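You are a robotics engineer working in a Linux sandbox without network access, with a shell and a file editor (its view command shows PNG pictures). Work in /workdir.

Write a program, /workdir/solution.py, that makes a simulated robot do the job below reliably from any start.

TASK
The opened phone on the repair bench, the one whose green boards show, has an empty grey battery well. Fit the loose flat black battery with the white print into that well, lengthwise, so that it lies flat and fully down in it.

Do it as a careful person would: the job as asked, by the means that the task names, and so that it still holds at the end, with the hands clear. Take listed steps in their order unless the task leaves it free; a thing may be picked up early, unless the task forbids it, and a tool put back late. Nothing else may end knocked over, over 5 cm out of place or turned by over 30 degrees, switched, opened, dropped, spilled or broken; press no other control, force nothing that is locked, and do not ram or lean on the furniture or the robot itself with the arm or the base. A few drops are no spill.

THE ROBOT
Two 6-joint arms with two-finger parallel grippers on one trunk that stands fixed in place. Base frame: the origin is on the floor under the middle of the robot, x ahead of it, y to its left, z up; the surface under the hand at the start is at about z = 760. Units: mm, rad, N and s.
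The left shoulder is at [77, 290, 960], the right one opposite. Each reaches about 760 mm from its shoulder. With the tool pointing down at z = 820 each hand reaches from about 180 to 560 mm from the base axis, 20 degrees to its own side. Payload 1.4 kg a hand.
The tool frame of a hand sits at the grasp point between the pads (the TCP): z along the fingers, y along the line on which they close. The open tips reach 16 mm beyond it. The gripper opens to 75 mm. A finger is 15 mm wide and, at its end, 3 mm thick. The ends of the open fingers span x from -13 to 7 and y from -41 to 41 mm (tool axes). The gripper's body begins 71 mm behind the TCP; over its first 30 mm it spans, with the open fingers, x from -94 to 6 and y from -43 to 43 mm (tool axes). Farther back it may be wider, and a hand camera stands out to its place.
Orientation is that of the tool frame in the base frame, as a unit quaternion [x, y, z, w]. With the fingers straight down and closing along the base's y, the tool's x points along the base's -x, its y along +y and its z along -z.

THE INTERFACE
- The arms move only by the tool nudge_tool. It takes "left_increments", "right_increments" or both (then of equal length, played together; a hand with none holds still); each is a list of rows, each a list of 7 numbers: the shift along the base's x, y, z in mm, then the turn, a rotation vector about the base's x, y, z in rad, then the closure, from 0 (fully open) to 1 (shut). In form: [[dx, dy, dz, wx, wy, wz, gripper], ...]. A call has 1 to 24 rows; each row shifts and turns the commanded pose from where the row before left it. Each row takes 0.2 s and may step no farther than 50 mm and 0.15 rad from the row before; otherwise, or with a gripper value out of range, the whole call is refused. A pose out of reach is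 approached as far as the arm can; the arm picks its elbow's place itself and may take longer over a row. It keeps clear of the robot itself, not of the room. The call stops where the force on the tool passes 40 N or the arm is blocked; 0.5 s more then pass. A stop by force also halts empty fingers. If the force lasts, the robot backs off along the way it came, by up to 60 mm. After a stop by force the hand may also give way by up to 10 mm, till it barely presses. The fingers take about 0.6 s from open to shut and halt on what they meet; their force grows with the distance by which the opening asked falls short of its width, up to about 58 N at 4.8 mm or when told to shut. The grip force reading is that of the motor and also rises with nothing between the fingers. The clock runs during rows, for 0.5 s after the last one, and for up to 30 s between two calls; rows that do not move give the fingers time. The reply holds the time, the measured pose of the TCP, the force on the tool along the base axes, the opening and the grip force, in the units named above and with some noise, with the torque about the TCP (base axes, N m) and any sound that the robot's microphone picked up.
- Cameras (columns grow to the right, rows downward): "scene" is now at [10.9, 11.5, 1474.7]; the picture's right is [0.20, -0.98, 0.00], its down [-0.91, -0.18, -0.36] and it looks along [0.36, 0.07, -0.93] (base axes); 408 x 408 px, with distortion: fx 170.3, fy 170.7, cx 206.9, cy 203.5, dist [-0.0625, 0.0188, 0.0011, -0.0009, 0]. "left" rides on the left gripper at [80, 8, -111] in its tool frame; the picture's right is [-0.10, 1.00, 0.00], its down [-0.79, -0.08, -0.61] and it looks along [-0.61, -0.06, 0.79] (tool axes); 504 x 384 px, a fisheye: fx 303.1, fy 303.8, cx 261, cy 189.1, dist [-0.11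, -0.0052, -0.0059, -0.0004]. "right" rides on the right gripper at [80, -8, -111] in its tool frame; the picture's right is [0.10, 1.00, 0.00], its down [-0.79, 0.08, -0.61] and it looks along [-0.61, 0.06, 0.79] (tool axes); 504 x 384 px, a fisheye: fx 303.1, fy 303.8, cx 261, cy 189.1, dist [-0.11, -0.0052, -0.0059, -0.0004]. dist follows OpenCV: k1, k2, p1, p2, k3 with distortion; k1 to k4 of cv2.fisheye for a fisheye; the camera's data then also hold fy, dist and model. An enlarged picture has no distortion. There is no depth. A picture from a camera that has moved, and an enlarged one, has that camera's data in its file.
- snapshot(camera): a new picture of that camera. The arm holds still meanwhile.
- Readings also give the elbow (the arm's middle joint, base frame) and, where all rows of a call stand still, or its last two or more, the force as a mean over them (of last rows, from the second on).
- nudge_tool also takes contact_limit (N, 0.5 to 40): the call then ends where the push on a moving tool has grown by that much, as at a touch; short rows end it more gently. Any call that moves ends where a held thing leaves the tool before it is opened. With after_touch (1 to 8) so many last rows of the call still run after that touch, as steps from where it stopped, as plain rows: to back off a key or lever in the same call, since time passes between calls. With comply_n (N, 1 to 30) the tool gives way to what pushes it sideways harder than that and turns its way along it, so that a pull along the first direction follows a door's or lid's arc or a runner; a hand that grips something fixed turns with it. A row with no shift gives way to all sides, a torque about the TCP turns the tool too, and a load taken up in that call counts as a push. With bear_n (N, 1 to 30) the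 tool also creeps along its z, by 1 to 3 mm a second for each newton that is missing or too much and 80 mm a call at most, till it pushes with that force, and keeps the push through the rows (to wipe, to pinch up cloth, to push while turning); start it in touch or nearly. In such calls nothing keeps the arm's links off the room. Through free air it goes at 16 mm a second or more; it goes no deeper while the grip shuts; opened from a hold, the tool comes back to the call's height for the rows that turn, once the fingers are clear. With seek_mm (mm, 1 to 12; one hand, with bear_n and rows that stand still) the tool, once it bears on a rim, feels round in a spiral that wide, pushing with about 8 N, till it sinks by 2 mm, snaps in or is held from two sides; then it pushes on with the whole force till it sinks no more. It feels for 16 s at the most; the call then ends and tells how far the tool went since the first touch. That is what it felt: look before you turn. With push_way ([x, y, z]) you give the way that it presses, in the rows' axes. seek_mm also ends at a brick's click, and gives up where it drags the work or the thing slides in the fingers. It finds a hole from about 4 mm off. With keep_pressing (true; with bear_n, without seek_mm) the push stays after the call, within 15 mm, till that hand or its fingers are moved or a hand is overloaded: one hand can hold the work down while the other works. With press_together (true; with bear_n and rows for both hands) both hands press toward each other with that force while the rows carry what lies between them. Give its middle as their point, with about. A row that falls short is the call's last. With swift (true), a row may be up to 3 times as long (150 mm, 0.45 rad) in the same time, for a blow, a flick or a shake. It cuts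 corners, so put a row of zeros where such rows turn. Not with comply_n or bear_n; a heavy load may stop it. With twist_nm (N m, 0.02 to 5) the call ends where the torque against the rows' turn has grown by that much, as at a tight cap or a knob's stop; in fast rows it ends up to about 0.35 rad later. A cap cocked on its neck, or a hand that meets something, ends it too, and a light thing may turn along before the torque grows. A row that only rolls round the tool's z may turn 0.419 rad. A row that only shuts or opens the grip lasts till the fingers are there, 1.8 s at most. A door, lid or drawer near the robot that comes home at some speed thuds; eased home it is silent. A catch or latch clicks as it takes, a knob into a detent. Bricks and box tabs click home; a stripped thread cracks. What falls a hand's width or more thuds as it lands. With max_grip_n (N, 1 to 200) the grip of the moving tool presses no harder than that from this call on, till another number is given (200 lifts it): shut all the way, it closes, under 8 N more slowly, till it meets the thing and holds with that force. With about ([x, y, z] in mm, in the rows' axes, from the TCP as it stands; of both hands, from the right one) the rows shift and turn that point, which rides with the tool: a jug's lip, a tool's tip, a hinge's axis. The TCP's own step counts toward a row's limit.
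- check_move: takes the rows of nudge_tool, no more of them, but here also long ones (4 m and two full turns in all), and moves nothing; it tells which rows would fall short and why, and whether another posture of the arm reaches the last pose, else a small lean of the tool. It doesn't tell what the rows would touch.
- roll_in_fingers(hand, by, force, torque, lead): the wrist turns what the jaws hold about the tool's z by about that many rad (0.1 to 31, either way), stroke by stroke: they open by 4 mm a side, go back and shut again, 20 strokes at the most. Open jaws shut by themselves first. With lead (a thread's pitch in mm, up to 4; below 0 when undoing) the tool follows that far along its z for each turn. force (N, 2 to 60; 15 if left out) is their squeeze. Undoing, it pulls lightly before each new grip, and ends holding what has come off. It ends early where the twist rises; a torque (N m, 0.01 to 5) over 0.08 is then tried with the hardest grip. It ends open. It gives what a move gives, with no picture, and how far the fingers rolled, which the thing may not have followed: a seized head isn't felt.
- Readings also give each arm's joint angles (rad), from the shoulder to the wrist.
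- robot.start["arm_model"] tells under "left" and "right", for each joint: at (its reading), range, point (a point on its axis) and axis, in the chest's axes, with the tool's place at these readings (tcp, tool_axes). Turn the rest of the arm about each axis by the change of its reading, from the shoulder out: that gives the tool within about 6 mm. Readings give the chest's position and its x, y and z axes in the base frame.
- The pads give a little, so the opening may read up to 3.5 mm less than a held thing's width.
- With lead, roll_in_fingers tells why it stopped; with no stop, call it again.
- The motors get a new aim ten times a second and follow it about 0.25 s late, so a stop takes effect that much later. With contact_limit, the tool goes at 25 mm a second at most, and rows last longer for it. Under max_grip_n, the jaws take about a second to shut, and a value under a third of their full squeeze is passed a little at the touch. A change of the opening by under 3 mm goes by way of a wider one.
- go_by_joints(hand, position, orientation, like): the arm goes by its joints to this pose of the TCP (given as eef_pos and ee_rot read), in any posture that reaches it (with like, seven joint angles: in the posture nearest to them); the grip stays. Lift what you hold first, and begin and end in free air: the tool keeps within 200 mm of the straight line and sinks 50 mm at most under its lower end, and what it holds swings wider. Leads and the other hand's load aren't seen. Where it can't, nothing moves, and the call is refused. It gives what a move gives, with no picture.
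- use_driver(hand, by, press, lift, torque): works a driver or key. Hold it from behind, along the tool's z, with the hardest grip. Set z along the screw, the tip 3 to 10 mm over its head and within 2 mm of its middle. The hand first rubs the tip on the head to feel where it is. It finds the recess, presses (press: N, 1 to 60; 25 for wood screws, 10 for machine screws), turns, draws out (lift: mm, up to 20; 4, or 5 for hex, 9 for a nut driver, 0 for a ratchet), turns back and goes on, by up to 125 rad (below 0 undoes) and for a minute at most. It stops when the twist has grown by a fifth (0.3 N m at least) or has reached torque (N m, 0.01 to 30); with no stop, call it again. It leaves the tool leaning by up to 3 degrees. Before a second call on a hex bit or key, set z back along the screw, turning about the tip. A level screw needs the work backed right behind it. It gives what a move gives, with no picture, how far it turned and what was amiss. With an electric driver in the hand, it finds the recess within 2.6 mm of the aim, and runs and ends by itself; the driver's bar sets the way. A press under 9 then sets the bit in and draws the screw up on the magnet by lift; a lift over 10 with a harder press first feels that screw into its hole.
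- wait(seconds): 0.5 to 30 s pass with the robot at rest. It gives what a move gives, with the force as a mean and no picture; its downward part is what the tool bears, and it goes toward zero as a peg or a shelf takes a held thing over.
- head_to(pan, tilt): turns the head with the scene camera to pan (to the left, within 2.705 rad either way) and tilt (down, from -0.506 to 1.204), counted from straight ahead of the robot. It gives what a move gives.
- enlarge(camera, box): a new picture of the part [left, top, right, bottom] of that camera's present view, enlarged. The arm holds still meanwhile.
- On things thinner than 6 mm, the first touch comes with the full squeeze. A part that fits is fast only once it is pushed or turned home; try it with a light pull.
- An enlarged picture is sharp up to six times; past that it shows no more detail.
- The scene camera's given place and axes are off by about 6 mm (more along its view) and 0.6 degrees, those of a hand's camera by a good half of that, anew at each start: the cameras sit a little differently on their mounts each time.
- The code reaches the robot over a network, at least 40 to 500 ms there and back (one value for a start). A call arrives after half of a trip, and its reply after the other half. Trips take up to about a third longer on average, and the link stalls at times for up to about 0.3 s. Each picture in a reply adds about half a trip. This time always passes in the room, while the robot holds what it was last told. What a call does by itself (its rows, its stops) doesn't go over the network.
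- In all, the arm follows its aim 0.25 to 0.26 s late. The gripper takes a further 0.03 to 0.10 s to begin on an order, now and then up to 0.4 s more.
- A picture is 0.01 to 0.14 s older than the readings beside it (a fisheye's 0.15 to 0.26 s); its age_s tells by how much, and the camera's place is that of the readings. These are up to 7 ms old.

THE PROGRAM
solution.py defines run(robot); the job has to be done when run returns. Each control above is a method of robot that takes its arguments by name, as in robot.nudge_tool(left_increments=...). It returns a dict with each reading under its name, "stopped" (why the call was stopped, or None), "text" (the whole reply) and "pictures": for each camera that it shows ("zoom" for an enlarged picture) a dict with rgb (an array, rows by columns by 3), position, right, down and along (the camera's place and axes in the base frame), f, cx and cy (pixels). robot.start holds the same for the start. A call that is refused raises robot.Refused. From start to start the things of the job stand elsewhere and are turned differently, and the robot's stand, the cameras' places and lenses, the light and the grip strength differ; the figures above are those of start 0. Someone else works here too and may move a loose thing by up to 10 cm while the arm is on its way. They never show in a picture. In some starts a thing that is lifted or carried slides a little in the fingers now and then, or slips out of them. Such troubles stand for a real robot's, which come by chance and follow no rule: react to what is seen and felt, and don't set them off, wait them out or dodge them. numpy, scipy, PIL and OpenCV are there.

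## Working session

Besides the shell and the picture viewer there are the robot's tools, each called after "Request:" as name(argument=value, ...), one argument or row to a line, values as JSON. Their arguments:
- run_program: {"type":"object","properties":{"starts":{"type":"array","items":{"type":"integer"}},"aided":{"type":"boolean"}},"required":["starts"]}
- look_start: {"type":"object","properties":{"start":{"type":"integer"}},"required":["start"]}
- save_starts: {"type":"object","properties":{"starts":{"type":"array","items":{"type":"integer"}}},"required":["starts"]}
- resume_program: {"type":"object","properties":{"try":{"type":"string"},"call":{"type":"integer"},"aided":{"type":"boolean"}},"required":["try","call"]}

Start 0 reads:
time_s: 0.0
left_eef_pos: [308.1, 125.3, 993.0]
left_ee_rot: [0.002, 1.0, -0.004, 0.0]
left_wrist_force: [0.4, 0.5, 0.2]
left_ft_torque: [-0.01, 0.01, 0.0]
left_width: 74.9
left_grip_force: 0.1
left_joint angles: [0.536, 0.26, 0.0, 1.478, 1.4, 1.564, 0.532]
left_elbow: [133.3, 255.7, 1214.6]
right_eef_pos: [319.4, -94.5, 954.3]
right_ee_rot: [-0.001, 1.0, 0.003, 0.0]
right_wrist_force: [0.3, 0.3, 0.6]
right_ft_torque: [0.01, 0.0, -0.01]
right_width: 74.9
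right_grip_force: 0.1
right_joint angles: [0.593, 0.363, 0.0, 1.496, 1.278, 1.566, 0.592]
right_elbow: [151.8, -236.6, 1205.5]
chest position: [0.1, -0.0, 960.0]
chest axes: [[1.0, 0.0, 0.0], [0.0, 1.0, 0.0], [0.0, 0.0, 1.0]]
head pan, tilt: [0.201, 1.201]
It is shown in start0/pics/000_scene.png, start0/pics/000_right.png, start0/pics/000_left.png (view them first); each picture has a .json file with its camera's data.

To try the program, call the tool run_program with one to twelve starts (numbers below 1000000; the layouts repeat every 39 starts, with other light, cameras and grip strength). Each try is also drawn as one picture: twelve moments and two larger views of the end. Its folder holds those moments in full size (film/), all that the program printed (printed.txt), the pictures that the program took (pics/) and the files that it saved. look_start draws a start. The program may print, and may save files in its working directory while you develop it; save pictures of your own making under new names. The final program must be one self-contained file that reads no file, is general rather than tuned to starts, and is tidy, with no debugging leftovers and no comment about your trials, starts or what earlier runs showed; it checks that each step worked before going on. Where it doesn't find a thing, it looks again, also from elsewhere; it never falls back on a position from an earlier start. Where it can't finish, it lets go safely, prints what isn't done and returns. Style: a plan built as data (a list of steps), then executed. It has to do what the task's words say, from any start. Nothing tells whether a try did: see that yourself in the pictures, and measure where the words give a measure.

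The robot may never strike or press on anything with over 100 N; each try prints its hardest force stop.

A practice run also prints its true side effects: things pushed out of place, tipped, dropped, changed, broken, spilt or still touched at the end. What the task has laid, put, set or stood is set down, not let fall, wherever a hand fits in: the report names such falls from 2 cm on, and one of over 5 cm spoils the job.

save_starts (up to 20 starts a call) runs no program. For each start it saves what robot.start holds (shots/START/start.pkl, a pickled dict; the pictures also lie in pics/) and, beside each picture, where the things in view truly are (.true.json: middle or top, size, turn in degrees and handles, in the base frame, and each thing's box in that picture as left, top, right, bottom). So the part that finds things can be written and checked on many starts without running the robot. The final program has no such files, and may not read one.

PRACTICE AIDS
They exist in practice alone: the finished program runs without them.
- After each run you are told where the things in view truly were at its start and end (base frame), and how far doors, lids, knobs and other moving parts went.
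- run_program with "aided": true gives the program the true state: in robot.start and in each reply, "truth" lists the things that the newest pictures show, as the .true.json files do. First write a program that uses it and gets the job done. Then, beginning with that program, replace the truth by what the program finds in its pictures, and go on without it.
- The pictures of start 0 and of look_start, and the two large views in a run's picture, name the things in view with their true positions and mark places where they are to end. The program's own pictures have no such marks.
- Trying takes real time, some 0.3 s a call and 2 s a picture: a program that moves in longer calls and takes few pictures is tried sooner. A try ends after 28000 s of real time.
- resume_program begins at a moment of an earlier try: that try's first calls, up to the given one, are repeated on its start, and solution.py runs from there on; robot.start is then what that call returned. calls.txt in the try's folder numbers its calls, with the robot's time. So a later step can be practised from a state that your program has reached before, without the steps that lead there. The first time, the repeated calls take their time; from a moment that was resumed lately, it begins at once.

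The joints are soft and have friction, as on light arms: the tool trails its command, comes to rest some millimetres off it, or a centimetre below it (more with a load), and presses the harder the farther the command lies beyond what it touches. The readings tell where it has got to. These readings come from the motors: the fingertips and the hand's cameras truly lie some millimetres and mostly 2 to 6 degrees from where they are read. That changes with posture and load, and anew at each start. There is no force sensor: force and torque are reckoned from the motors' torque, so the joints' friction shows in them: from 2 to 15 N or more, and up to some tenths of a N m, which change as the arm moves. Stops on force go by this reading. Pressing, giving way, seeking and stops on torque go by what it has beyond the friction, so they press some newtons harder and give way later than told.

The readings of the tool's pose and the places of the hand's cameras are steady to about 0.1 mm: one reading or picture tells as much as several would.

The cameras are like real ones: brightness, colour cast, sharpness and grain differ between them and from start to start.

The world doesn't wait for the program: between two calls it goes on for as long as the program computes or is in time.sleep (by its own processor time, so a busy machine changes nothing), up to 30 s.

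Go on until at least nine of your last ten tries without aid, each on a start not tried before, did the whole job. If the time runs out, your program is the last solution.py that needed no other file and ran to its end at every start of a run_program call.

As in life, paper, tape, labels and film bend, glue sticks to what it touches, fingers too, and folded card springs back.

```bash
cd /workdir; ls -laR . | head -50; cat start0/pics/*.json; nproc; python3 -V; pip list 2>/dev/null | head -50
```

```text
.:
total 16
drwxr-xr-x  4 agent agent 4096 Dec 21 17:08 .
drwxr-xr-x 22 root  root  4096 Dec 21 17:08 ..
drwxr-xr-x  2 agent agent 4096 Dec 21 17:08 pics
drwxr-xr-x  3 agent agent 4096 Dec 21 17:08 start0

./pics:
total 8
drwxr-xr-x 2 agent agent 4096 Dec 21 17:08 .
drwxr-xr-x 4 agent agent 4096 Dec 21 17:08 ..

./start0:
total 12
drwxr-xr-x 3 agent agent 4096 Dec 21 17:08 .
drwxr-xr-x 4 agent agent 4096 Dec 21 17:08 ..
drwxr-xr-x 2 agent agent 4096 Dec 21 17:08 pics

./start0/pics:
total 780
drwxr-xr-x 2 agent agent   4096 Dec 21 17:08 .
drwxr-xr-x 3 agent agent   4096 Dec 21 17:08 ..
-rw-r--r-- 1 agent agent    275 Jan  1  1970 000_left.json
-rw-r--r-- 1 agent agent 283376 Jan  1  1970 000_left.png
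-rw-r--r-- 1 agent agent    273 Jan  1  1970 000_right.json
-rw-r--r-- 1 agent agent 258457 Jan  1  1970 000_right.png
-rw-r--r-- 1 agent agent    271 Jan  1  1970 000_scene.json
-rw-r--r-- 1 agent agent 228522 Jan  1  1970 000_scene.png
{"position": [227.3, 133.9, 1104.1], "right": [0.1012, 0.9948, -0.0077], "down": [0.7865, -0.0754, 0.6129], "along": [0.6091, -0.0681, -0.7901], "f": 303.1, "cx": 261.0, "cy": 189.1, "fy": 303.8, "dist": [-0.11, -0.0052, -0.0059, -0.0004], "model": "fisheye", "age_s": 0.184}{"position": [238.2, -103.7, 1065.6], "right": [-0.0998, 0.995, 0.0069], "down": [0.7871, 0.0747, 0.6123], "along": [0.6087, 0.0666, -0.7906], "f": 303.1, "cx": 261.0, "cy": 189.1, "fy": 303.8, "dist": [-0.11, -0.0052, -0.0059, -0.0004], "model": "fisheye", "age_s": 0.215}{"position": [10.9, 11.5, 1474.7], "right": [0.1985, -0.9801, 0.0], "down": [-0.9135, -0.185, -0.3624], "along": [0.3551, 0.0719, -0.932], "f": 170.3, "cx": 206.9, "cy": 203.5, "fy": 170.7, "dist": [-0.0625, 0.0188, 0.0011, -0.0009, 0], "model": "radial", "age_s": 0.025}2
Python 3.13.15
```

View /workdir/start0/pics/000_scene.png

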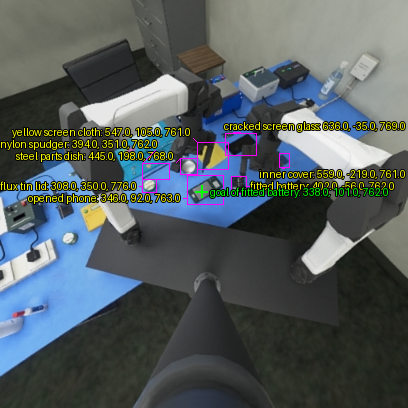

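View /workdir/start0/pics/000_right.png

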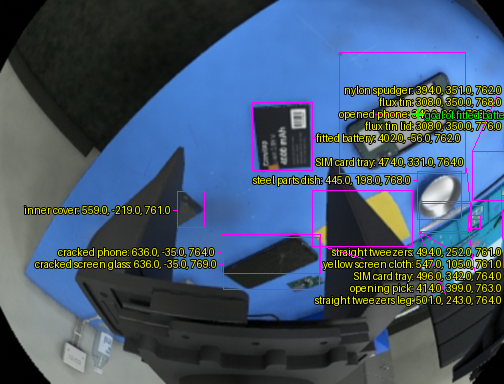

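View /workdir/start0/pics/000_left.png

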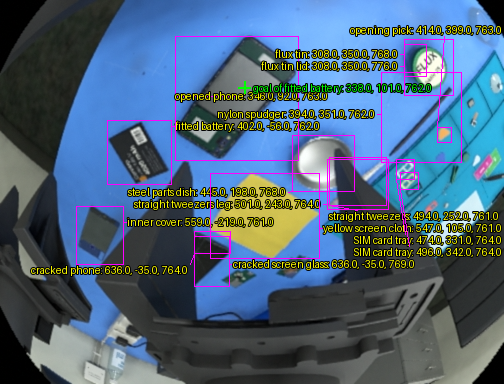

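Request:
save_starts(
  starts=[0,1,2,3,4,5,6,7,8,9,10,11,12,13,14,15,16,17,18,19],
)

```text
shots/0: start.pkl, pics/000_scene.true.json, pics/000_right.true.json, pics/000_left.true.json
shots/1: start.pkl, pics/000_scene.true.json, pics/000_right.true.json, pics/000_left.true.json
shots/2: start.pkl, pics/000_scene.true.json, pics/000_right.true.json, pics/000_left.true.json
shots/3: start.pkl, pics/000_scene.true.json, pics/000_right.true.json, pics/000_left.true.json
shots/4: start.pkl, pics/000_scene.true.json, pics/000_right.true.json, pics/000_left.true.json
shots/5: start.pkl, pics/000_scene.true.json, pics/000_right.true.json, pics/000_left.true.json
shots/6: start.pkl, pics/000_scene.true.json, pics/000_right.true.json, pics/000_left.true.json
shots/7: start.pkl, pics/000_scene.true.json, pics/000_right.true.json, pics/000_left.true.json
shots/8: start.pkl, pics/000_scene.true.json, pics/000_right.true.json, pics/000_left.true.json
shots/9: start.pkl, pics/000_scene.true.json, pics/000_right.true.json, pics/000_left.true.json
shots/10: start.pkl, pics/000_scene.true.json, pics/000_right.true.json, pics/000_left.true.json
shots/11: start.pkl, pics/000_scene.true.json, pics/000_right.true.json, pics/000_left.true.json
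shots/12: start.pkl, pics/000_scene.true.json, pics/000_right.true.json, pics/000_left.true.json
shots/13: start.pkl, pics/000_scene.true.json, pics/000_right.true.json, pics/000_left.true.json
shots/14: start.pkl, pics/000_scene.true.json, pics/000_right.true.json, pics/000_left.true.json
shots/15: start.pkl, pics/000_scene.true.json, pics/000_right.true.json, pics/000_left.true.json
shots/16: start.pkl, pics/000_scene.true.json, pics/000_right.true.json, pics/000_left.true.json
shots/17: start.pkl, pics/000_scene.true.json, pics/000_right.true.json, pics/000_left.true.json
shots/18: start.pkl, pics/000_scene.true.json, pics/000_right.true.json, pics/000_left.true.json
shots/19: start.pkl, pics/000_scene.true.json, pics/000_right.true.json, pics/000_left.true.json
```

```bash
cd /workdir; ls -R shots/0; cat shots/0/pics/000_scene.true.json; echo; python3 -c "
import pickle
s=pickle.load(open('shots/0/start.pkl','rb'))
for k,v in s.items():
    if k=='pictures':
        for c,p in v.items(): print(c,{a:(b if a!='rgb' else b.shape) for a,b in p.items()})
    else: print(k,repr(v))
"; python3 -c "
import cv2,numpy,scipy,PIL;print(cv2.__version__,numpy.__version__,scipy.__version__,PIL.__version__)"
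```

```text
shots/0:
pics
start.pkl

shots/0/pics:
000_left.json
000_left.png
000_left.true.json
000_right.json
000_right.png
000_right.true.json
000_scene.json
000_scene.png
000_scene.true.json
{"time_s": 0.0, "things": [{"name": "fitted battery", "centre": [402.0, -56.0, 762.0], "size": [85.0, 63.0, 3.0], "yaw": -167.0, "tilt": 0, "foot_top_z": [760.0, 763.0], "box": [231, 176, 246, 193]}, {"name": "phone battery well", "top": [338.0, 101.0, 762.0], "size": [87.0, 68.0], "yaw": 135.0}, {"name": "opened phone", "centre": [346.0, 92.0, 763.0], "size": [158.0, 76.0, 7.0], "yaw": 135.0, "tilt": 0, "foot_top_z": [760.0, 767.0], "box": [187, 175, 223, 204]}, {"name": "steel parts dish", "centre": [445.0, 198.0, 768.0], "size": [84.0, 82.0, 17.0], "yaw": 135.0, "tilt": 0, "foot_top_z": [760.0, 777.0], "box": [180, 158, 197, 174]}, {"name": "flux tin lid", "centre": [308.0, 350.0, 776.0], "size": [61.0, 61.0, 8.0], "yaw": 135.0, "tilt": 0, "foot_top_z": [772.0, 780.0], "box": [142, 179, 156, 192]}, {"name": "flux tin", "centre": [308.0, 350.0, 768.0], "size": [54.0, 54.0, 17.0], "yaw": 135.0, "tilt": 0, "foot_top_z": [760.0, 777.0]}, {"name": "straight tweezers leg", "centre": [501.0, 243.0, 764.0], "moves": "turns", "axis": [-0.73, -0.68, 0.0], "pivot": [534.0, 209.0, 761.0], "now": -0.0, "shut_open": [0.0, 2.0]}, {"name": "straight tweezers", "centre": [494.0, 252.0, 761.0], "size": [118.0, 10.0, 1.0], "yaw": 133.0, "tilt": 0, "foot_top_z": [760.0, 761.0]}, {"name": "inner cover", "centre": [559.0, -219.0, 761.0], "size": [148.0, 66.0, 1.0], "yaw": 135.0, "tilt": 0, "foot_top_z": [760.0, 761.0], "box": [279, 153, 289, 167]}, {"name": "nylon spudger", "centre": [394.0, 351.0, 762.0], "size": [150.0, 6.0, 4.0], "yaw": 137.0, "tilt": 0, "foot_top_z": [760.0, 764.0], "box": [142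, 163, 169, 179]}, {"name": "yellow screen cloth", "centre": [547.0, 105.0, 761.0], "corners": [[457.0, 100.0, 761.0], [554.0, 17.0, 761.0], [641.0, 111.0, 761.0], [543.0, 194.0, 762.0]], "top_z": 763.0, "box": [197, 142, 228, 169]}, {"name": "SIM card tray", "centre": [474.0, 331.0, 764.0], "size": [31.0, 15.0, 2.0], "yaw": 136.0, "tilt": 0, "foot_top_z": [763.0, 765.0]}, {"name": "SIM card tray", "centre": [496.0, 342.0, 764.0], "size": [31.0, 15.0, 2.0], "yaw": 138.0, "tilt": 0, "foot_top_z": [763.0, 765.0]}, {"name": "opening pick", "centre": [414.0, 399.0, 763.0], "size": [20.0, 23.0, 1.0], "yaw": -175.0, "tilt": 0, "foot_top_z": [763.0, 764.0]}, {"name": "cracked screen glass", "centre": [636.0, -35.0, 769.0], "size": [72.0, 154.0, 1.0], "yaw": -134.0, "tilt": 0, "foot_top_z": [768.0, 769.0], "box": [225, 133, 256, 155]}, {"name": "cracked phone", "centre": [636.0, -35.0, 764.0], "size": [74.0, 156.0, 8.0], "yaw": -134.0, "tilt": 0, "foot_top_z": [760.0, 768.0]}]}
stopped None
text 'time_s: 0.0\nleft_eef_pos: [308.1, 125.3, 993.0]\nleft_ee_rot: [0.002, 1.0, -0.004, 0.0]\nleft_wrist_force: [0.4, 0.5, 0.2]\nleft_ft_torque: [-0.01, 0.01, 0.0]\nleft_width: 74.9\nleft_grip_force: 0.1\nleft_joint angles: [0.536, 0.26, 0.0, 1.478, 1.4, 1.564, 0.532]\nleft_elbow: [133.3, 255.7, 1214.6]\nright_eef_pos: [319.4, -94.5, 954.3]\nright_ee_rot: [-0.001, 1.0, 0.003, 0.0]\nright_wrist_force: [0.3, 0.3, 0.6]\nright_ft_torque: [0.01, 0.0, -0.01]\nright_width: 74.9\nright_grip_force: 0.1\nright_joint angles: [0.593, 0.363, 0.0, 1.496, 1.278, 1.566, 0.592]\nright_elbow: [151.8, -236.6, 1205.5]\nchest position: [0.1, -0.0, 960.0]\nchest axes: [[1.0, 0.0, 0.0], [0.0, 1.0, 0.0], [0.0, 0.0, 1.0]]\nhead pan, tilt: [0.201, 1.201]'
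time_s 0.0
left_eef_pos [308.1, 125.3, 993.0]
left_ee_rot [0.002, 1.0, -0.004, 0.0]
left_wrist_force [0.4, 0.5, 0.2]
left_ft_torque [-0.01, 0.01, 0.0]
left_width 74.9
left_grip_force 0.1
left_joint angles [0.536, 0.26, 0.0, 1.478, 1.4, 1.564, 0.532]
left_elbow [133.3, 255.7, 1214.6]
right_eef_pos [319.4, -94.5, 954.3]
right_ee_rot [-0.001, 1.0, 0.003, 0.0]
right_wrist_force [0.3, 0.3, 0.6]
right_ft_torque [0.01, 0.0, -0.01]
right_width 74.9
right_grip_force 0.1
right_joint angles [0.593, 0.363, 0.0, 1.496, 1.278, 1.566, 0.592]
right_elbow [151.8, -236.6, 1205.5]
chest position [0.1, -0.0, 960.0]
chest axes [[1.0, 0.0, 0.0], [0.0, 1.0, 0.0], [0.0, 0.0, 1.0]]
head pan, tilt [0.201, 1.201]
scene {'position': array([  10.9,   11.5, 1474.7]), 'right': array([ 0.1985, -0.9801,  0.    ]), 'down': array([-0.9135, -0.185 , -0.3624]), 'along': array([ 0.3551,  0.0719, -0.932 ]), 'f': 170.3, 'cx': 206.9, 'cy': 203.5, 'fy': 170.7, 'dist': array([-0.0625,  0.0188,  0.0011, -0.0009,  0.    ]), 'model': 'radial', 'age_s': 0.025, 'rgb': (408, 408, 3)}
right {'position': array([ 238.2, -103.7, 1065.6]), 'right': array([-0.0998,  0.995 ,  0.0069]), 'down': array([0.7871, 0.0747, 0.6123]), 'along': array([ 0.6087,  0.0666, -0.7906]), 'f': 303.1, 'cx': 261.0, 'cy': 189.1, 'fy': 303.8, 'dist': array([-0.11  , -0.0052, -0.0059, -0.0004]), 'model': 'fisheye', 'age_s': 0.215, 'rgb': (384, 504, 3)}
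left {'position': array([ 227.3,  133.9, 1104.1]), 'right': array([ 0.1012,  0.9948, -0.0077]), 'down': array([ 0.7865, -0.0754,  0.6129]), 'along': array([ 0.6091, -0.0681, -0.7901]), 'f': 303.1, 'cx': 261.0, 'cy': 189.1, 'fy': 303.8, 'dist': array([-0.11  , -0.0052, -0.0059, -0.0004]), 'model': 'fisheye', 'age_s': 0.184, 'rgb': (384, 504, 3)}
arm_model {'left': {'at': [0.53617, 0.2604, 0.0, 1.47794, 1.39923, 1.56399, 0.53233], 'range': [[-2.58309, 3.01942], [-1.53589, 2.05949], [0.0, 0.0], [0.03491, 3.05433], [-1.53589, 1.53589], [0.03491, 3.10669], [-2.05949, 2.05949]], 'point': [[60.0, 300.0, -40.9], [77.2, 289.8, 0.0], [77.2, 289.8, 0.0], [135.6, 255.0, 255.1], [351.9, 126.5, 273.4], [386.1, 106.2, 199.5], [352.2, 126.1, 164.1]], 'axis': [[0.0, 0.0, -1.0], [0.5108, 0.8597, 0.0], [0.0, 0.0, 0.0], [0.5108, 0.8597, 0.0], [0.5108, 0.8597, 0.0], [0.8597, -0.5108, 0.004], [0.0001, 0.0079, 1.0]], 'slides': [False, False, False, False, False, False, False], 'tcp': [308.2, 125.3, 33.1], 'tool_axes': [[-1.0, 0.0039, 0.0], [0.0039, 1.0, -0.0079], [-0.0001, -0.0079, -1.0]]}, 'right': {'at': [0.59341, 0.3632, 0.0, 1.49662, 1.27828, 1.56521, 0.59114], 'range': [[-2.58309, 3.01942], [-1.53589, 2.05949], [0.0, 0.0], [0.03491, 3.05433], [-1.53589, 1.53589], [0.03491, 3.10669], [-2.05949, 2.05949]], 'point': [[60.0, -300.0, -40.9], [76.6, -288.8, 0.0], [76.6, -288.8, 0.0], [154.3, -236.3, 246.8], [363.2, -95.5, 234.5], [396.2, -73.3, 160.6], [363.4, -95.1, 125.2]], 'axis': [[0.0, 0.0, 1.0], [-0.5591, 0.8291, 0.0], [0.0, 0.0, 0.0], [-0.5591, 0.8291, 0.0], [-0.5591, 0.8291, 0.0], [-0.8291, -0.5591, -0.0034], [-0.0003, 0.0065, -1.0]], 'slides': [False, False, False, False, False, False, False], 'tcp': [319.4, -94.4, -5.8], 'tool_axes': [[-1.0, -0.0023, 0.0002], [-0.0023, 1.0, 0.0065], [-0.0003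, 0.0065, -1.0]]}}
4.12.0 2.3.5 1.16.1 12.3.0
```

Request:
save_starts(
  starts=[20,21,22,23,24,25,26,27,28,29,30,31,32,33,34,35,36,37,38],
)

```text
shots/20: start.pkl, pics/000_scene.true.json, pics/000_right.true.json, pics/000_left.true.json
shots/21: start.pkl, pics/000_scene.true.json, pics/000_right.true.json, pics/000_left.true.json
shots/22: start.pkl, pics/000_scene.true.json, pics/000_right.true.json, pics/000_left.true.json
shots/23: start.pkl, pics/000_scene.true.json, pics/000_right.true.json, pics/000_left.true.json
shots/24: start.pkl, pics/000_scene.true.json, pics/000_right.true.json, pics/000_left.true.json
shots/25: start.pkl, pics/000_scene.true.json, pics/000_right.true.json, pics/000_left.true.json
shots/26: start.pkl, pics/000_scene.true.json, pics/000_right.true.json, pics/000_left.true.json
shots/27: start.pkl, pics/000_scene.true.json, pics/000_right.true.json, pics/000_left.true.json
shots/28: start.pkl, pics/000_scene.true.json, pics/000_right.true.json, pics/000_left.true.json
shots/29: start.pkl, pics/000_scene.true.json, pics/000_right.true.json, pics/000_left.true.json
shots/30: start.pkl, pics/000_scene.true.json, pics/000_right.true.json, pics/000_left.true.json
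shots/31: start.pkl, pics/000_scene.true.json, pics/000_right.true.json, pics/000_left.true.json
shots/32: start.pkl, pics/000_scene.true.json, pics/000_right.true.json, pics/000_left.true.json
shots/33: start.pkl, pics/000_scene.true.json, pics/000_right.true.json, pics/000_left.true.json
shots/34: start.pkl, pics/000_scene.true.json, pics/000_right.true.json, pics/000_left.true.json
shots/35: start.pkl, pics/000_scene.true.json, pics/000_right.true.json, pics/000_left.true.json
shots/36: start.pkl, pics/000_scene.true.json, pics/000_right.true.json, pics/000_left.true.json
shots/37: start.pkl, pics/000_scene.true.json, pics/000_right.true.json, pics/000_left.true.json
shots/38: start.pkl, pics/000_scene.true.json, pics/000_right.true.json, pics/000_left.true.json
```

```bash
cd /workdir; cat > t1.py <<'E'
import json,pickle,numpy as np
for i in range(39):
    th={}
    for c in ['scene','left','right']:
        for t in json.load(open(f'shots/{i}/pics/000_{c}.true.json'))['things']: th.setdefault(t['name'],t)
    s=pickle.load(open(f'shots/{i}/start.pkl','rb'))
    b=th.get('fitted battery');w=th.get('phone battery well');p=th.get('opened phone')
    print(i,'B',b and (b['centre'],b['size'],b['yaw'],b['foot_top_z']),'W',w and (w['top'],w['size'],w['yaw']),'P',p and (p['centre'],p['size'],p['yaw'],p['foot_top_z']))
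names={}
for i in range(39):
    for c in ['scene','left','right']:
        for t in json.load(open(f'shots/{i}/pics/000_{c}.true.json'))['things']: names.setdefault(t['name'],set()).add(i)
for k,v in names.items(): print(k,len(v))
for i in range(39):
    s=pickle.load(open(f'shots/{i}/start.pkl','rb'))
    print(i,s['left_eef_pos'],s['left_ee_rot'],s['right_eef_pos'],s['chest position'],s['head pan, tilt'],s['pictures']['scene']['position'],s['pictures']['scene']['f'],s['pictures']['left']['f'],s['pictures']['left']['rgb'].shape)
E
python3 t1.py
```

```text
0 B ([402.0, -56.0, 762.0], [85.0, 63.0, 3.0], -167.0, [760.0, 763.0]) W ([338.0, 101.0, 762.0], [87.0, 68.0], 135.0) P ([346.0, 92.0, 763.0], [158.0, 76.0, 7.0], 135.0, [760.0, 767.0])
1 B ([510.0, -70.0, 762.0], [85.0, 63.0, 3.0], -27.0, [760.0, 763.0]) W ([373.0, 136.0, 762.0], [87.0, 68.0], 135.0) P ([382.0, 127.0, 763.0], [158.0, 76.0, 7.0], 135.0, [760.0, 767.0])
2 B ([537.0, -100.0, 762.0], [85.0, 63.0, 3.0], 138.0, [760.0, 763.0]) W ([373.0, 65.0, 762.0], [87.0, 68.0], 135.0) P ([382.0, 57.0, 763.0], [158.0, 76.0, 7.0], 135.0, [760.0, 767.0])
3 B ([437.0, -150.0, 762.0], [85.0, 63.0, 3.0], 156.0, [760.0, 763.0]) W ([373.0, 65.0, 762.0], [87.0, 68.0], 135.0) P ([382.0, 57.0, 763.0], [158.0, 76.0, 7.0], 135.0, [760.0, 767.0])
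4 B ([474.0, -37.0, 762.0], [85.0, 63.0, 3.0], 44.0, [760.0, 763.0]) W ([409.0, 101.0, 762.0], [87.0, 68.0], 135.0) P ([417.0, 92.0, 763.0], [158.0, 76.0, 7.0], 135.0, [760.0, 767.0])
5 B ([518.0, -13.0, 762.0], [85.0, 63.0, 3.0], 9.0, [760.0, 763.0]) W ([409.0, 101.0, 762.0], [87.0, 68.0], 135.0) P ([417.0, 92.0, 763.0], [158.0, 76.0, 7.0], 135.0, [760.0, 767.0])
6 B ([448.0, -113.0, 762.0], [85.0, 63.0, 3.0], 87.0, [760.0, 763.0]) W ([373.0, 65.0, 762.0], [87.0, 68.0], 135.0) P ([382.0, 57.0, 763.0], [158.0, 76.0, 7.0], 135.0, [760.0, 767.0])
7 B ([517.0, -77.0, 762.0], [85.0, 63.0, 3.0], -96.0, [760.0, 763.0]) W ([373.0, 136.0, 762.0], [87.0, 68.0], 135.0) P ([382.0, 127.0, 763.0], [158.0, 76.0, 7.0], 135.0, [760.0, 767.0])
8 B ([438.0, -180.0, 762.0], [85.0, 63.0, 3.0], 45.0, [760.0, 763.0]) W ([373.0, 65.0, 762.0], [87.0, 68.0], 135.0) P ([382.0, 57.0, 763.0], [158.0, 76.0, 7.0], 135.0, [760.0, 767.0])
9 B ([417.0, -51.0, 762.0], [85.0, 63.0, 3.0], -56.0, [760.0, 763.0]) W ([338.0, 101.0, 762.0], [87.0, 68.0], 135.0) P ([346.0, 92.0, 763.0], [158.0, 76.0, 7.0], 135.0, [760.0, 767.0])
10 B ([450.0, -166.0, 762.0], [85.0, 63.0, 3.0], 56.0, [760.0, 763.0]) W ([338.0, 101.0, 762.0], [87.0, 68.0], 135.0) P ([346.0, 92.0, 763.0], [158.0, 76.0, 7.0], 135.0, [760.0, 767.0])
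11 B ([484.0, -52.0, 762.0], [85.0, 63.0, 3.0], 118.0, [760.0, 763.0]) W ([409.0, 101.0, 762.0], [87.0, 68.0], 135.0) P ([417.0, 92.0, 763.0], [158.0, 76.0, 7.0], 135.0, [760.0, 767.0])
12 B ([526.0, -96.0, 762.0], [85.0, 63.0, 3.0], -144.0, [760.0, 763.0]) W ([409.0, 101.0, 762.0], [87.0, 68.0], 135.0) P ([417.0, 92.0, 763.0], [158.0, 76.0, 7.0], 135.0, [760.0, 767.0])
13 B ([608.0, -100.0, 762.0], [85.0, 63.0, 3.0], -47.0, [760.0, 763.0]) W ([444.0, 65.0, 762.0], [87.0, 68.0], 135.0) P ([453.0, 57.0, 763.0], [158.0, 76.0, 7.0], 135.0, [760.0, 767.0])
14 B ([476.0, -107.0, 762.0], [85.0, 63.0, 3.0], 97.0, [760.0, 763.0]) W ([373.0, 65.0, 762.0], [87.0, 68.0], 135.0) P ([382.0, 57.0, 763.0], [158.0, 76.0, 7.0], 135.0, [760.0, 767.0])
15 B ([461.0, -107.0, 762.0], [85.0, 63.0, 3.0], 7.0, [760.0, 763.0]) W ([409.0, 101.0, 762.0], [87.0, 68.0], 135.0) P ([417.0, 92.0, 763.0], [158.0, 76.0, 7.0], 135.0, [760.0, 767.0])
16 B ([453.0, -156.0, 762.0], [85.0, 63.0, 3.0], 174.0, [760.0, 763.0]) W ([373.0, 65.0, 762.0], [87.0, 68.0], 135.0) P ([382.0, 57.0, 763.0], [158.0, 76.0, 7.0], 135.0, [760.0, 767.0])
17 B ([487.0, -69.0, 762.0], [85.0, 63.0, 3.0], 71.0, [760.0, 763.0]) W ([338.0, 101.0, 762.0], [87.0, 68.0], 135.0) P ([346.0, 92.0, 763.0], [158.0, 76.0, 7.0], 135.0, [760.0, 767.0])
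18 B ([566.0, -97.0, 762.0], [85.0, 63.0, 3.0], -36.0, [760.0, 763.0]) W ([338.0, 101.0, 762.0], [87.0, 68.0], 135.0) P ([346.0, 92.0, 763.0], [158.0, 76.0, 7.0], 135.0, [760.0, 767.0])
19 B ([542.0, -146.0, 762.0], [85.0, 63.0, 3.0], -135.0, [760.0, 763.0]) W ([409.0, 101.0, 762.0], [87.0, 68.0], 135.0) P ([417.0, 92.0, 763.0], [158.0, 76.0, 7.0], 135.0, [760.0, 767.0])
20 B ([432.0, -127.0, 762.0], [85.0, 63.0, 3.0], 60.0, [760.0, 763.0]) W ([409.0, 101.0, 762.0], [87.0, 68.0], 135.0) P ([417.0, 92.0, 763.0], [158.0, 76.0, 7.0], 135.0, [760.0, 767.0])
21 B ([409.0, -98.0, 762.0], [85.0, 63.0, 3.0], 4.0, [760.0, 763.0]) W ([338.0, 101.0, 762.0], [87.0, 68.0], 135.0) P ([346.0, 92.0, 763.0], [158.0, 76.0, 7.0], 135.0, [760.0, 767.0])
22 B ([485.0, -54.0, 762.0], [85.0, 63.0, 3.0], 144.0, [760.0, 763.0]) W ([373.0, 65.0, 762.0], [87.0, 68.0], 135.0) P ([382.0, 57.0, 763.0], [158.0, 76.0, 7.0], 135.0, [760.0, 767.0])
23 B ([481.0, -86.0, 762.0], [85.0, 63.0, 3.0], 16.0, [760.0, 763.0]) W ([373.0, 65.0, 762.0], [87.0, 68.0], 135.0) P ([382.0, 57.0, 763.0], [158.0, 76.0, 7.0], 135.0, [760.0, 767.0])
24 B ([445.0, -115.0, 762.0], [85.0, 63.0, 3.0], 148.0, [760.0, 763.0]) W ([373.0, 65.0, 762.0], [87.0, 68.0], 135.0) P ([382.0, 57.0, 763.0], [158.0, 76.0, 7.0], 135.0, [760.0, 767.0])
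25 B ([524.0, -69.0, 762.0], [85.0, 63.0, 3.0], -11.0, [760.0, 763.0]) W ([373.0, 65.0, 762.0], [87.0, 68.0], 135.0) P ([382.0, 57.0, 763.0], [158.0, 76.0, 7.0], 135.0, [760.0, 767.0])
26 B ([467.0, -100.0, 762.0], [85.0, 63.0, 3.0], 25.0, [760.0, 763.0]) W ([338.0, 101.0, 762.0], [87.0, 68.0], 135.0) P ([346.0, 92.0, 763.0], [158.0, 76.0, 7.0], 135.0, [760.0, 767.0])
27 B ([512.0, -156.0, 762.0], [85.0, 63.0, 3.0], -49.0, [760.0, 763.0]) W ([373.0, 65.0, 762.0], [87.0, 68.0], 135.0) P ([382.0, 57.0, 763.0], [158.0, 76.0, 7.0], 135.0, [760.0, 767.0])
28 B ([556.0, -169.0, 762.0], [85.0, 63.0, 3.0], -110.0, [760.0, 763.0]) W ([409.0, 30.0, 762.0], [87.0, 68.0], 135.0) P ([417.0, 21.0, 763.0], [158.0, 76.0, 7.0], 135.0, [760.0, 767.0])
29 B ([513.0, -148.0, 762.0], [85.0, 63.0, 3.0], -51.0, [760.0, 763.0]) W ([373.0, 65.0, 762.0], [87.0, 68.0], 135.0) P ([382.0, 57.0, 763.0], [158.0, 76.0, 7.0], 135.0, [760.0, 767.0])
30 B ([518.0, -104.0, 762.0], [85.0, 63.0, 3.0], -14.0, [760.0, 763.0]) W ([409.0, 30.0, 762.0], [87.0, 68.0], 135.0) P ([417.0, 21.0, 763.0], [158.0, 76.0, 7.0], 135.0, [760.0, 767.0])
31 B ([440.0, -106.0, 762.0], [85.0, 63.0, 3.0], 81.0, [760.0, 763.0]) W ([373.0, 65.0, 762.0], [87.0, 68.0], 135.0) P ([382.0, 57.0, 763.0], [158.0, 76.0, 7.0], 135.0, [760.0, 767.0])
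32 B ([543.0, -133.0, 762.0], [85.0, 63.0, 3.0], -109.0, [760.0, 763.0]) W ([373.0, 65.0, 762.0], [87.0, 68.0], 135.0) P ([382.0, 57.0, 763.0], [158.0, 76.0, 7.0], 135.0, [760.0, 767.0])
33 B ([465.0, -107.0, 762.0], [85.0, 63.0, 3.0], -175.0, [760.0, 763.0]) W ([373.0, 65.0, 762.0], [87.0, 68.0], 135.0) P ([382.0, 57.0, 763.0], [158.0, 76.0, 7.0], 135.0, [760.0, 767.0])
34 B ([467.0, -180.0, 762.0], [85.0, 63.0, 3.0], -144.0, [760.0, 763.0]) W ([409.0, 30.0, 762.0], [87.0, 68.0], 135.0) P ([417.0, 21.0, 763.0], [158.0, 76.0, 7.0], 135.0, [760.0, 767.0])
35 B ([511.0, -126.0, 762.0], [85.0, 63.0, 3.0], 51.0, [760.0, 763.0]) W ([373.0, 65.0, 762.0], [87.0, 68.0], 135.0) P ([382.0, 57.0, 763.0], [158.0, 76.0, 7.0], 135.0, [760.0, 767.0])
36 B ([441.0, -105.0, 762.0], [85.0, 63.0, 3.0], 166.0, [760.0, 763.0]) W ([338.0, 101.0, 762.0], [87.0, 68.0], 135.0) P ([346.0, 92.0, 763.0], [158.0, 76.0, 7.0], 135.0, [760.0, 767.0])
37 B ([473.0, -46.0, 762.0], [85.0, 63.0, 3.0], -158.0, [760.0, 763.0]) W ([373.0, 65.0, 762.0], [87.0, 68.0], 135.0) P ([382.0, 57.0, 763.0], [158.0, 76.0, 7.0], 135.0, [760.0, 767.0])
38 B ([527.0, -166.0, 762.0], [85.0, 63.0, 3.0], -62.0, [760.0, 763.0]) W ([409.0, 30.0, 762.0], [87.0, 68.0], 135.0) P ([417.0, 21.0, 763.0], [158.0, 76.0, 7.0], 135.0, [760.0, 767.0])
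fitted battery 39
phone battery well 39
opened phone 39
steel parts dish 39
flux tin lid 39
flux tin 39
straight tweezers leg 38
straight tweezers 38
inner cover 17
nylon spudger 39
yellow screen cloth 36
SIM card tray 38
opening pick 38
cracked screen glass 5
cracked phone 5
speaker module 28
glass dish 12
camera module 2
aerial wire 1
0 [308.1, 125.3, 993.0] [0.002, 1.0, -0.004, 0.0] [319.4, -94.5, 954.3] [0.1, -0.0, 960.0] [0.201, 1.201] [  10.9   11.5 1474.7] 170.3 303.1 (384, 504, 3)
1 [307.0, 129.4, 954.0] [0.002, 1.0, -0.003, 0.0] [342.0, -502.9, 953.9] [0.1, -0.1, 959.9] [-0.061, 0.988] [  27.5   -4.5 1488.7] 163.3 303.1 (384, 504, 3)
2 [320.7, 97.7, 953.9] [-0.001, 1.0, 0.001, 0.003] [289.4, -161.6, 1002.0] [0.1, 0.0, 960.1] [-0.061, 0.902] [  32.9   -4.8 1495.3] 192.1 303.1 (384, 504, 3)
3 [314.2, 109.8, 954.2] [0.002, 1.0, -0.005, 0.0] [244.0, -482.6, 973.6] [0.2, -0.0, 960.0] [-0.12, 0.99] [  27.    -8.8 1488.6] 205.1 303.1 (384, 504, 3)
4 [305.1, 133.9, 999.6] [0.0, 1.0, -0.003, -0.002] [272.7, -446.7, 973.3] [-0.1, 0.0, 960.0] [-0.061, 1.201] [  11.9   -3.5 1474.7] 211.9 303.1 (384, 504, 3)
5 [326.2, 219.4, 952.9] [0.001, 1.0, 0.004, -0.007] [307.4, -128.3, 1001.8] [-0.1, 0.2, 960.0] [0.021, 0.826] [  37.4    1.7 1501.6] 177.1 303.1 (384, 504, 3)
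6 [304.7, 138.0, 1013.3] [-0.001, 1.0, 0.001, 0.0] [312.7, -538.0, 953.6] [-0.0, -0.1, 960.0] [-0.213, 1.201] [  10.7  -12.3 1474.7] 167.5 303.1 (384, 504, 3)
7 [343.1, 196.3, 953.8] [0.001, 1.0, 0.003, 0.002] [300.9, -142.4, 1022.0] [-0.0, 0.3, 960.0] [-0.138, 1.072] [  21.2   -9.3 1482.8] 179.3 303.1 (384, 504, 3)
8 [312.7, 120.2, 953.5] [0.0, 1.0, 0.004, 0.003] [330.2, -213.8, 987.9] [-0.0, -0.0, 959.9] [-0.031, 1.075] [  21.5   -2.2 1482.5] 188.2 303.1 (384, 504, 3)
9 [307.0, 134.4, 1005.3] [0.002, 1.0, -0.001, 0.005] [306.1, -129.9, 954.0] [-0.0, -0.1, 960.0] [0.068, 1.201] [  11.9    3.9 1474.7] 192.0 303.1 (384, 504, 3)
10 [313.9, 112.4, 954.3] [0.002, 1.0, -0.004, 0.001] [304.8, -134.5, 1004.6] [-0.1, -0.1, 959.9] [-0.267, 1.147] [  14.1  -16.4 1477.9] 217.3 303.1 (384, 504, 3)
11 [306.4, 133.1, 953.7] [0.0, 1.0, -0.004, 0.001] [270.3, -450.3, 1010.7] [-0.1, -0.0, 960.1] [0.152, 0.848] [  35.2   12.5 1499.6] 186.2 303.1 (384, 504, 3)
12 [255.1, 100.9, 1012.5] [0.001, 1.0, 0.001, 0.004] [299.5, -147.0, 991.3] [-0.0, -0.0, 959.9] [0.089, 1.168] [  14.3    5.4 1476.7] 198.1 303.1 (384, 504, 3)
13 [261.5, 74.1, 1017.7] [0.002, 1.0, -0.004, -0.002] [344.1, -197.0, 977.7] [0.0, 0.1, 959.8] [-0.22, 1.033] [  22.8  -15.3 1485.5] 164.5 303.1 (384, 504, 3)
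14 [317.8, 98.3, 954.3] [0.003, 1.0, -0.004, -0.001] [314.6, -535.0, 953.1] [0.1, -0.1, 960.1] [-0.23, 1.105] [  17.6  -15.  1480.6] 193.0 303.1 (384, 504, 3)
15 [376.0, 191.3, 954.8] [0.0, 1.0, 0.002, 0.004] [359.9, -161.3, 954.1] [0.1, -0.1, 960.0] [-0.023, 0.915] [  35.    -1.7 1490.9] 188.0 303.1 (384, 504, 3)
16 [262.9, 69.4, 1004.3] [0.001, 1.0, -0.004, -0.002] [334.5, -208.5, 975.4] [0.1, 0.1, 960.1] [-0.188, 1.089] [  19.4  -12.4 1481.7] 197.6 303.1 (384, 504, 3)
17 [358.6, 162.5, 954.1] [0.002, 1.0, -0.005, 0.001] [335.4, -512.7, 955.0] [-0.1, 0.1, 960.0] [0.009, 1.094] [2.0200e+01 6.0000e-01 1.4813e+03] 188.6 303.1 (384, 504, 3)
18 [252.5, 101.4, 1018.0] [0.002, 1.0, -0.004, -0.002] [328.0, -522.4, 953.1] [0.0, -0.0, 960.0] [0.152, 0.949] [  29.2   11.6 1491.5] 215.6 303.1 (384, 504, 3)
19 [316.3, 106.2, 954.3] [0.002, 1.0, -0.003, 0.002] [252.8, -470.3, 1007.9] [0.0, 0.1, 960.1] [-0.162, 1.002] [  25.7  -11.8 1487.7] 172.2 303.1 (384, 504, 3)
20 [307.2, 131.9, 954.0] [0.002, 1.0, 0.002, 0.003] [340.9, -198.8, 954.1] [-0.3, 0.1, 960.0] [-0.279, 1.201] [   9.8  -16.  1474.7] 195.3 303.1 (384, 504, 3)
21 [256.5, 90.8, 1022.3] [0.002, 1.0, -0.004, -0.001] [327.5, -522.3, 954.2] [-0.0, 0.1, 960.1] [0.054, 1.196] [  12.3    3.2 1475. ] 205.9 303.1 (384, 504, 3)
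22 [297.1, 154.2, 979.6] [0.002, 1.0, 0.001, 0.003] [301.6, -140.9, 1010.2] [0.1, -0.0, 960.0] [-0.002, 0.915] [ 3.2300e+01 -1.0000e-01  1.4944e+03] 209.3 303.1 (384, 504, 3)
23 [254.7, 94.5, 1018.4] [0.002, 1.0, -0.005, -0.002] [298.6, -146.9, 1010.7] [-0.0, -0.0, 960.2] [-0.154, 0.974] [  27.7  -11.4 1489.8] 206.3 303.1 (384, 504, 3)
24 [322.2, 92.4, 954.2] [0.0, 1.0, 0.001, 0.003] [286.5, -170.5, 1007.2] [0.1, -0.2, 960.1] [-0.138, 1.007] [  25.7  -10.  1487.3] 202.0 303.1 (384, 504, 3)
25 [310.9, 119.3, 954.1] [0.001, 1.0, -0.005, 0.001] [350.3, -179.1, 953.4] [0.1, -0.0, 960.0] [0.035, 1.201] [  12.     2.  1474.7] 169.3 303.1 (384, 504, 3)
26 [313.3, 106.3, 953.4] [0.002, 1.0, 0.002, -0.007] [348.7, -179.2, 954.1] [-0.0, 0.1, 959.9] [-0.187, 1.007] [  25.1  -13.4 1487.3] 226.8 303.1 (384, 504, 3)
27 [323.4, 88.3, 954.0] [0.0, 1.0, 0.003, 0.004] [303.5, -550.5, 954.6] [0.2, -0.1, 960.0] [-0.183, 1.07] [  20.9  -12.4 1483. ] 169.6 303.1 (384, 504, 3)
28 [264.0, 74.0, 982.1] [0.001, 1.0, 0.001, 0.004] [315.6, -237.2, 1005.9] [0.0, -0.1, 960.0] [-0.305, 1.134] [  14.2  -19.  1478.8] 212.7 303.1 (384, 504, 3)
29 [309.6, 129.0, 989.1] [-0.001, 1.0, 0.001, 0.003] [286.7, -171.6, 989.9] [-0.1, -0.1, 959.9] [0.239, 0.946] [  28.2   18.1 1491.9] 172.1 303.1 (384, 504, 3)
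30 [318.7, 101.0, 954.4] [0.001, 1.0, -0.002, 0.002] [300.1, -144.8, 991.9] [-0.1, -0.1, 959.8] [-0.321, 0.908] [  28.6  -24.9 1494.8] 167.2 303.1 (384, 504, 3)
31 [310.4, 125.8, 953.8] [-0.001, 1.0, -0.001, 0.003] [294.1, -157.8, 1018.4] [-0.1, 0.0, 960.0] [0.106, 1.094] [  19.8    7.  1481.2] 186.5 303.1 (384, 504, 3)
32 [323.1, 88.9, 954.6] [0.001, 1.0, -0.002, 0.006] [250.6, -477.4, 996.5] [-0.0, 0.1, 960.0] [-0.377, 1.175] [   9.9  -22.  1476.3] 178.9 303.1 (384, 504, 3)
33 [263.4, 69.2, 996.5] [0.001, 1.0, -0.008, 0.001] [315.5, -535.2, 954.8] [-0.0, 0.2, 959.9] [0.082, 1.112] [  18.6    5.3 1480.2] 223.0 303.1 (384, 504, 3)
34 [316.8, 102.5, 979.5] [0.002, 1.0, -0.004, 0.001] [325.5, -223.8, 954.0] [-0.0, -0.1, 960.2] [-0.339, 1.201] [   8.8  -19.2 1474.7] 226.4 303.1 (384, 504, 3)
35 [317.1, 99.8, 954.1] [0.001, 1.0, -0.004, -0.001] [250.6, -476.0, 1006.8] [-0.2, -0.0, 959.9] [-0.099, 0.894] [  33.1   -7.9 1495.9] 174.0 303.1 (384, 504, 3)
36 [310.5, 120.1, 990.4] [0.002, 1.0, -0.005, 0.0] [357.1, -165.7, 953.7] [-0.0, 0.1, 959.8] [0.152, 1.086] [  20.1   10.1 1481.8] 174.2 303.1 (384, 504, 3)
37 [355.1, 173.9, 954.1] [0.002, 1.0, 0.002, 0.004] [320.6, -98.0, 954.3] [0.0, -0.1, 960.0] [-0.049, 0.911] [  32.5   -3.9 1494.7] 177.0 303.1 (384, 504, 3)
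38 [256.1, 91.5, 1021.9] [0.003, 1.0, -0.003, -0.001] [339.2, -201.4, 953.7] [0.1, 0.0, 960.0] [-0.246, 1.056] [  20.9  -16.8 1483.9] 207.6 303.1 (384, 504, 3)
```

```bash
cd /workdir; mkdir -p v; cat > t2.py <<'E'
import pickle,numpy as np,cv2
ims=[]
for i in [0,1,2,5]:
    s=pickle.load(open(f'shots/{i}/start.pkl','rb'))
    P=s['pictures']
    sc=cv2.resize(P['scene']['rgb'],(384,384))
    ims.append(np.hstack([sc,P['left']['rgb'],P['right']['rgb']]))
cv2.imwrite('v/a.png',np.vstack(ims)[:,:,::-1])
s=pickle.load(open(f'shots/0/start.pkl','rb'))
cv2.imwrite('v/b.png',cv2.resize(s['pictures']['left']['rgb'],None,fx=3,fy=3,interpolation=cv2.INTER_CUBIC)[:,:,::-1])
E
python3 t2.py
```

```text
(no output)
```

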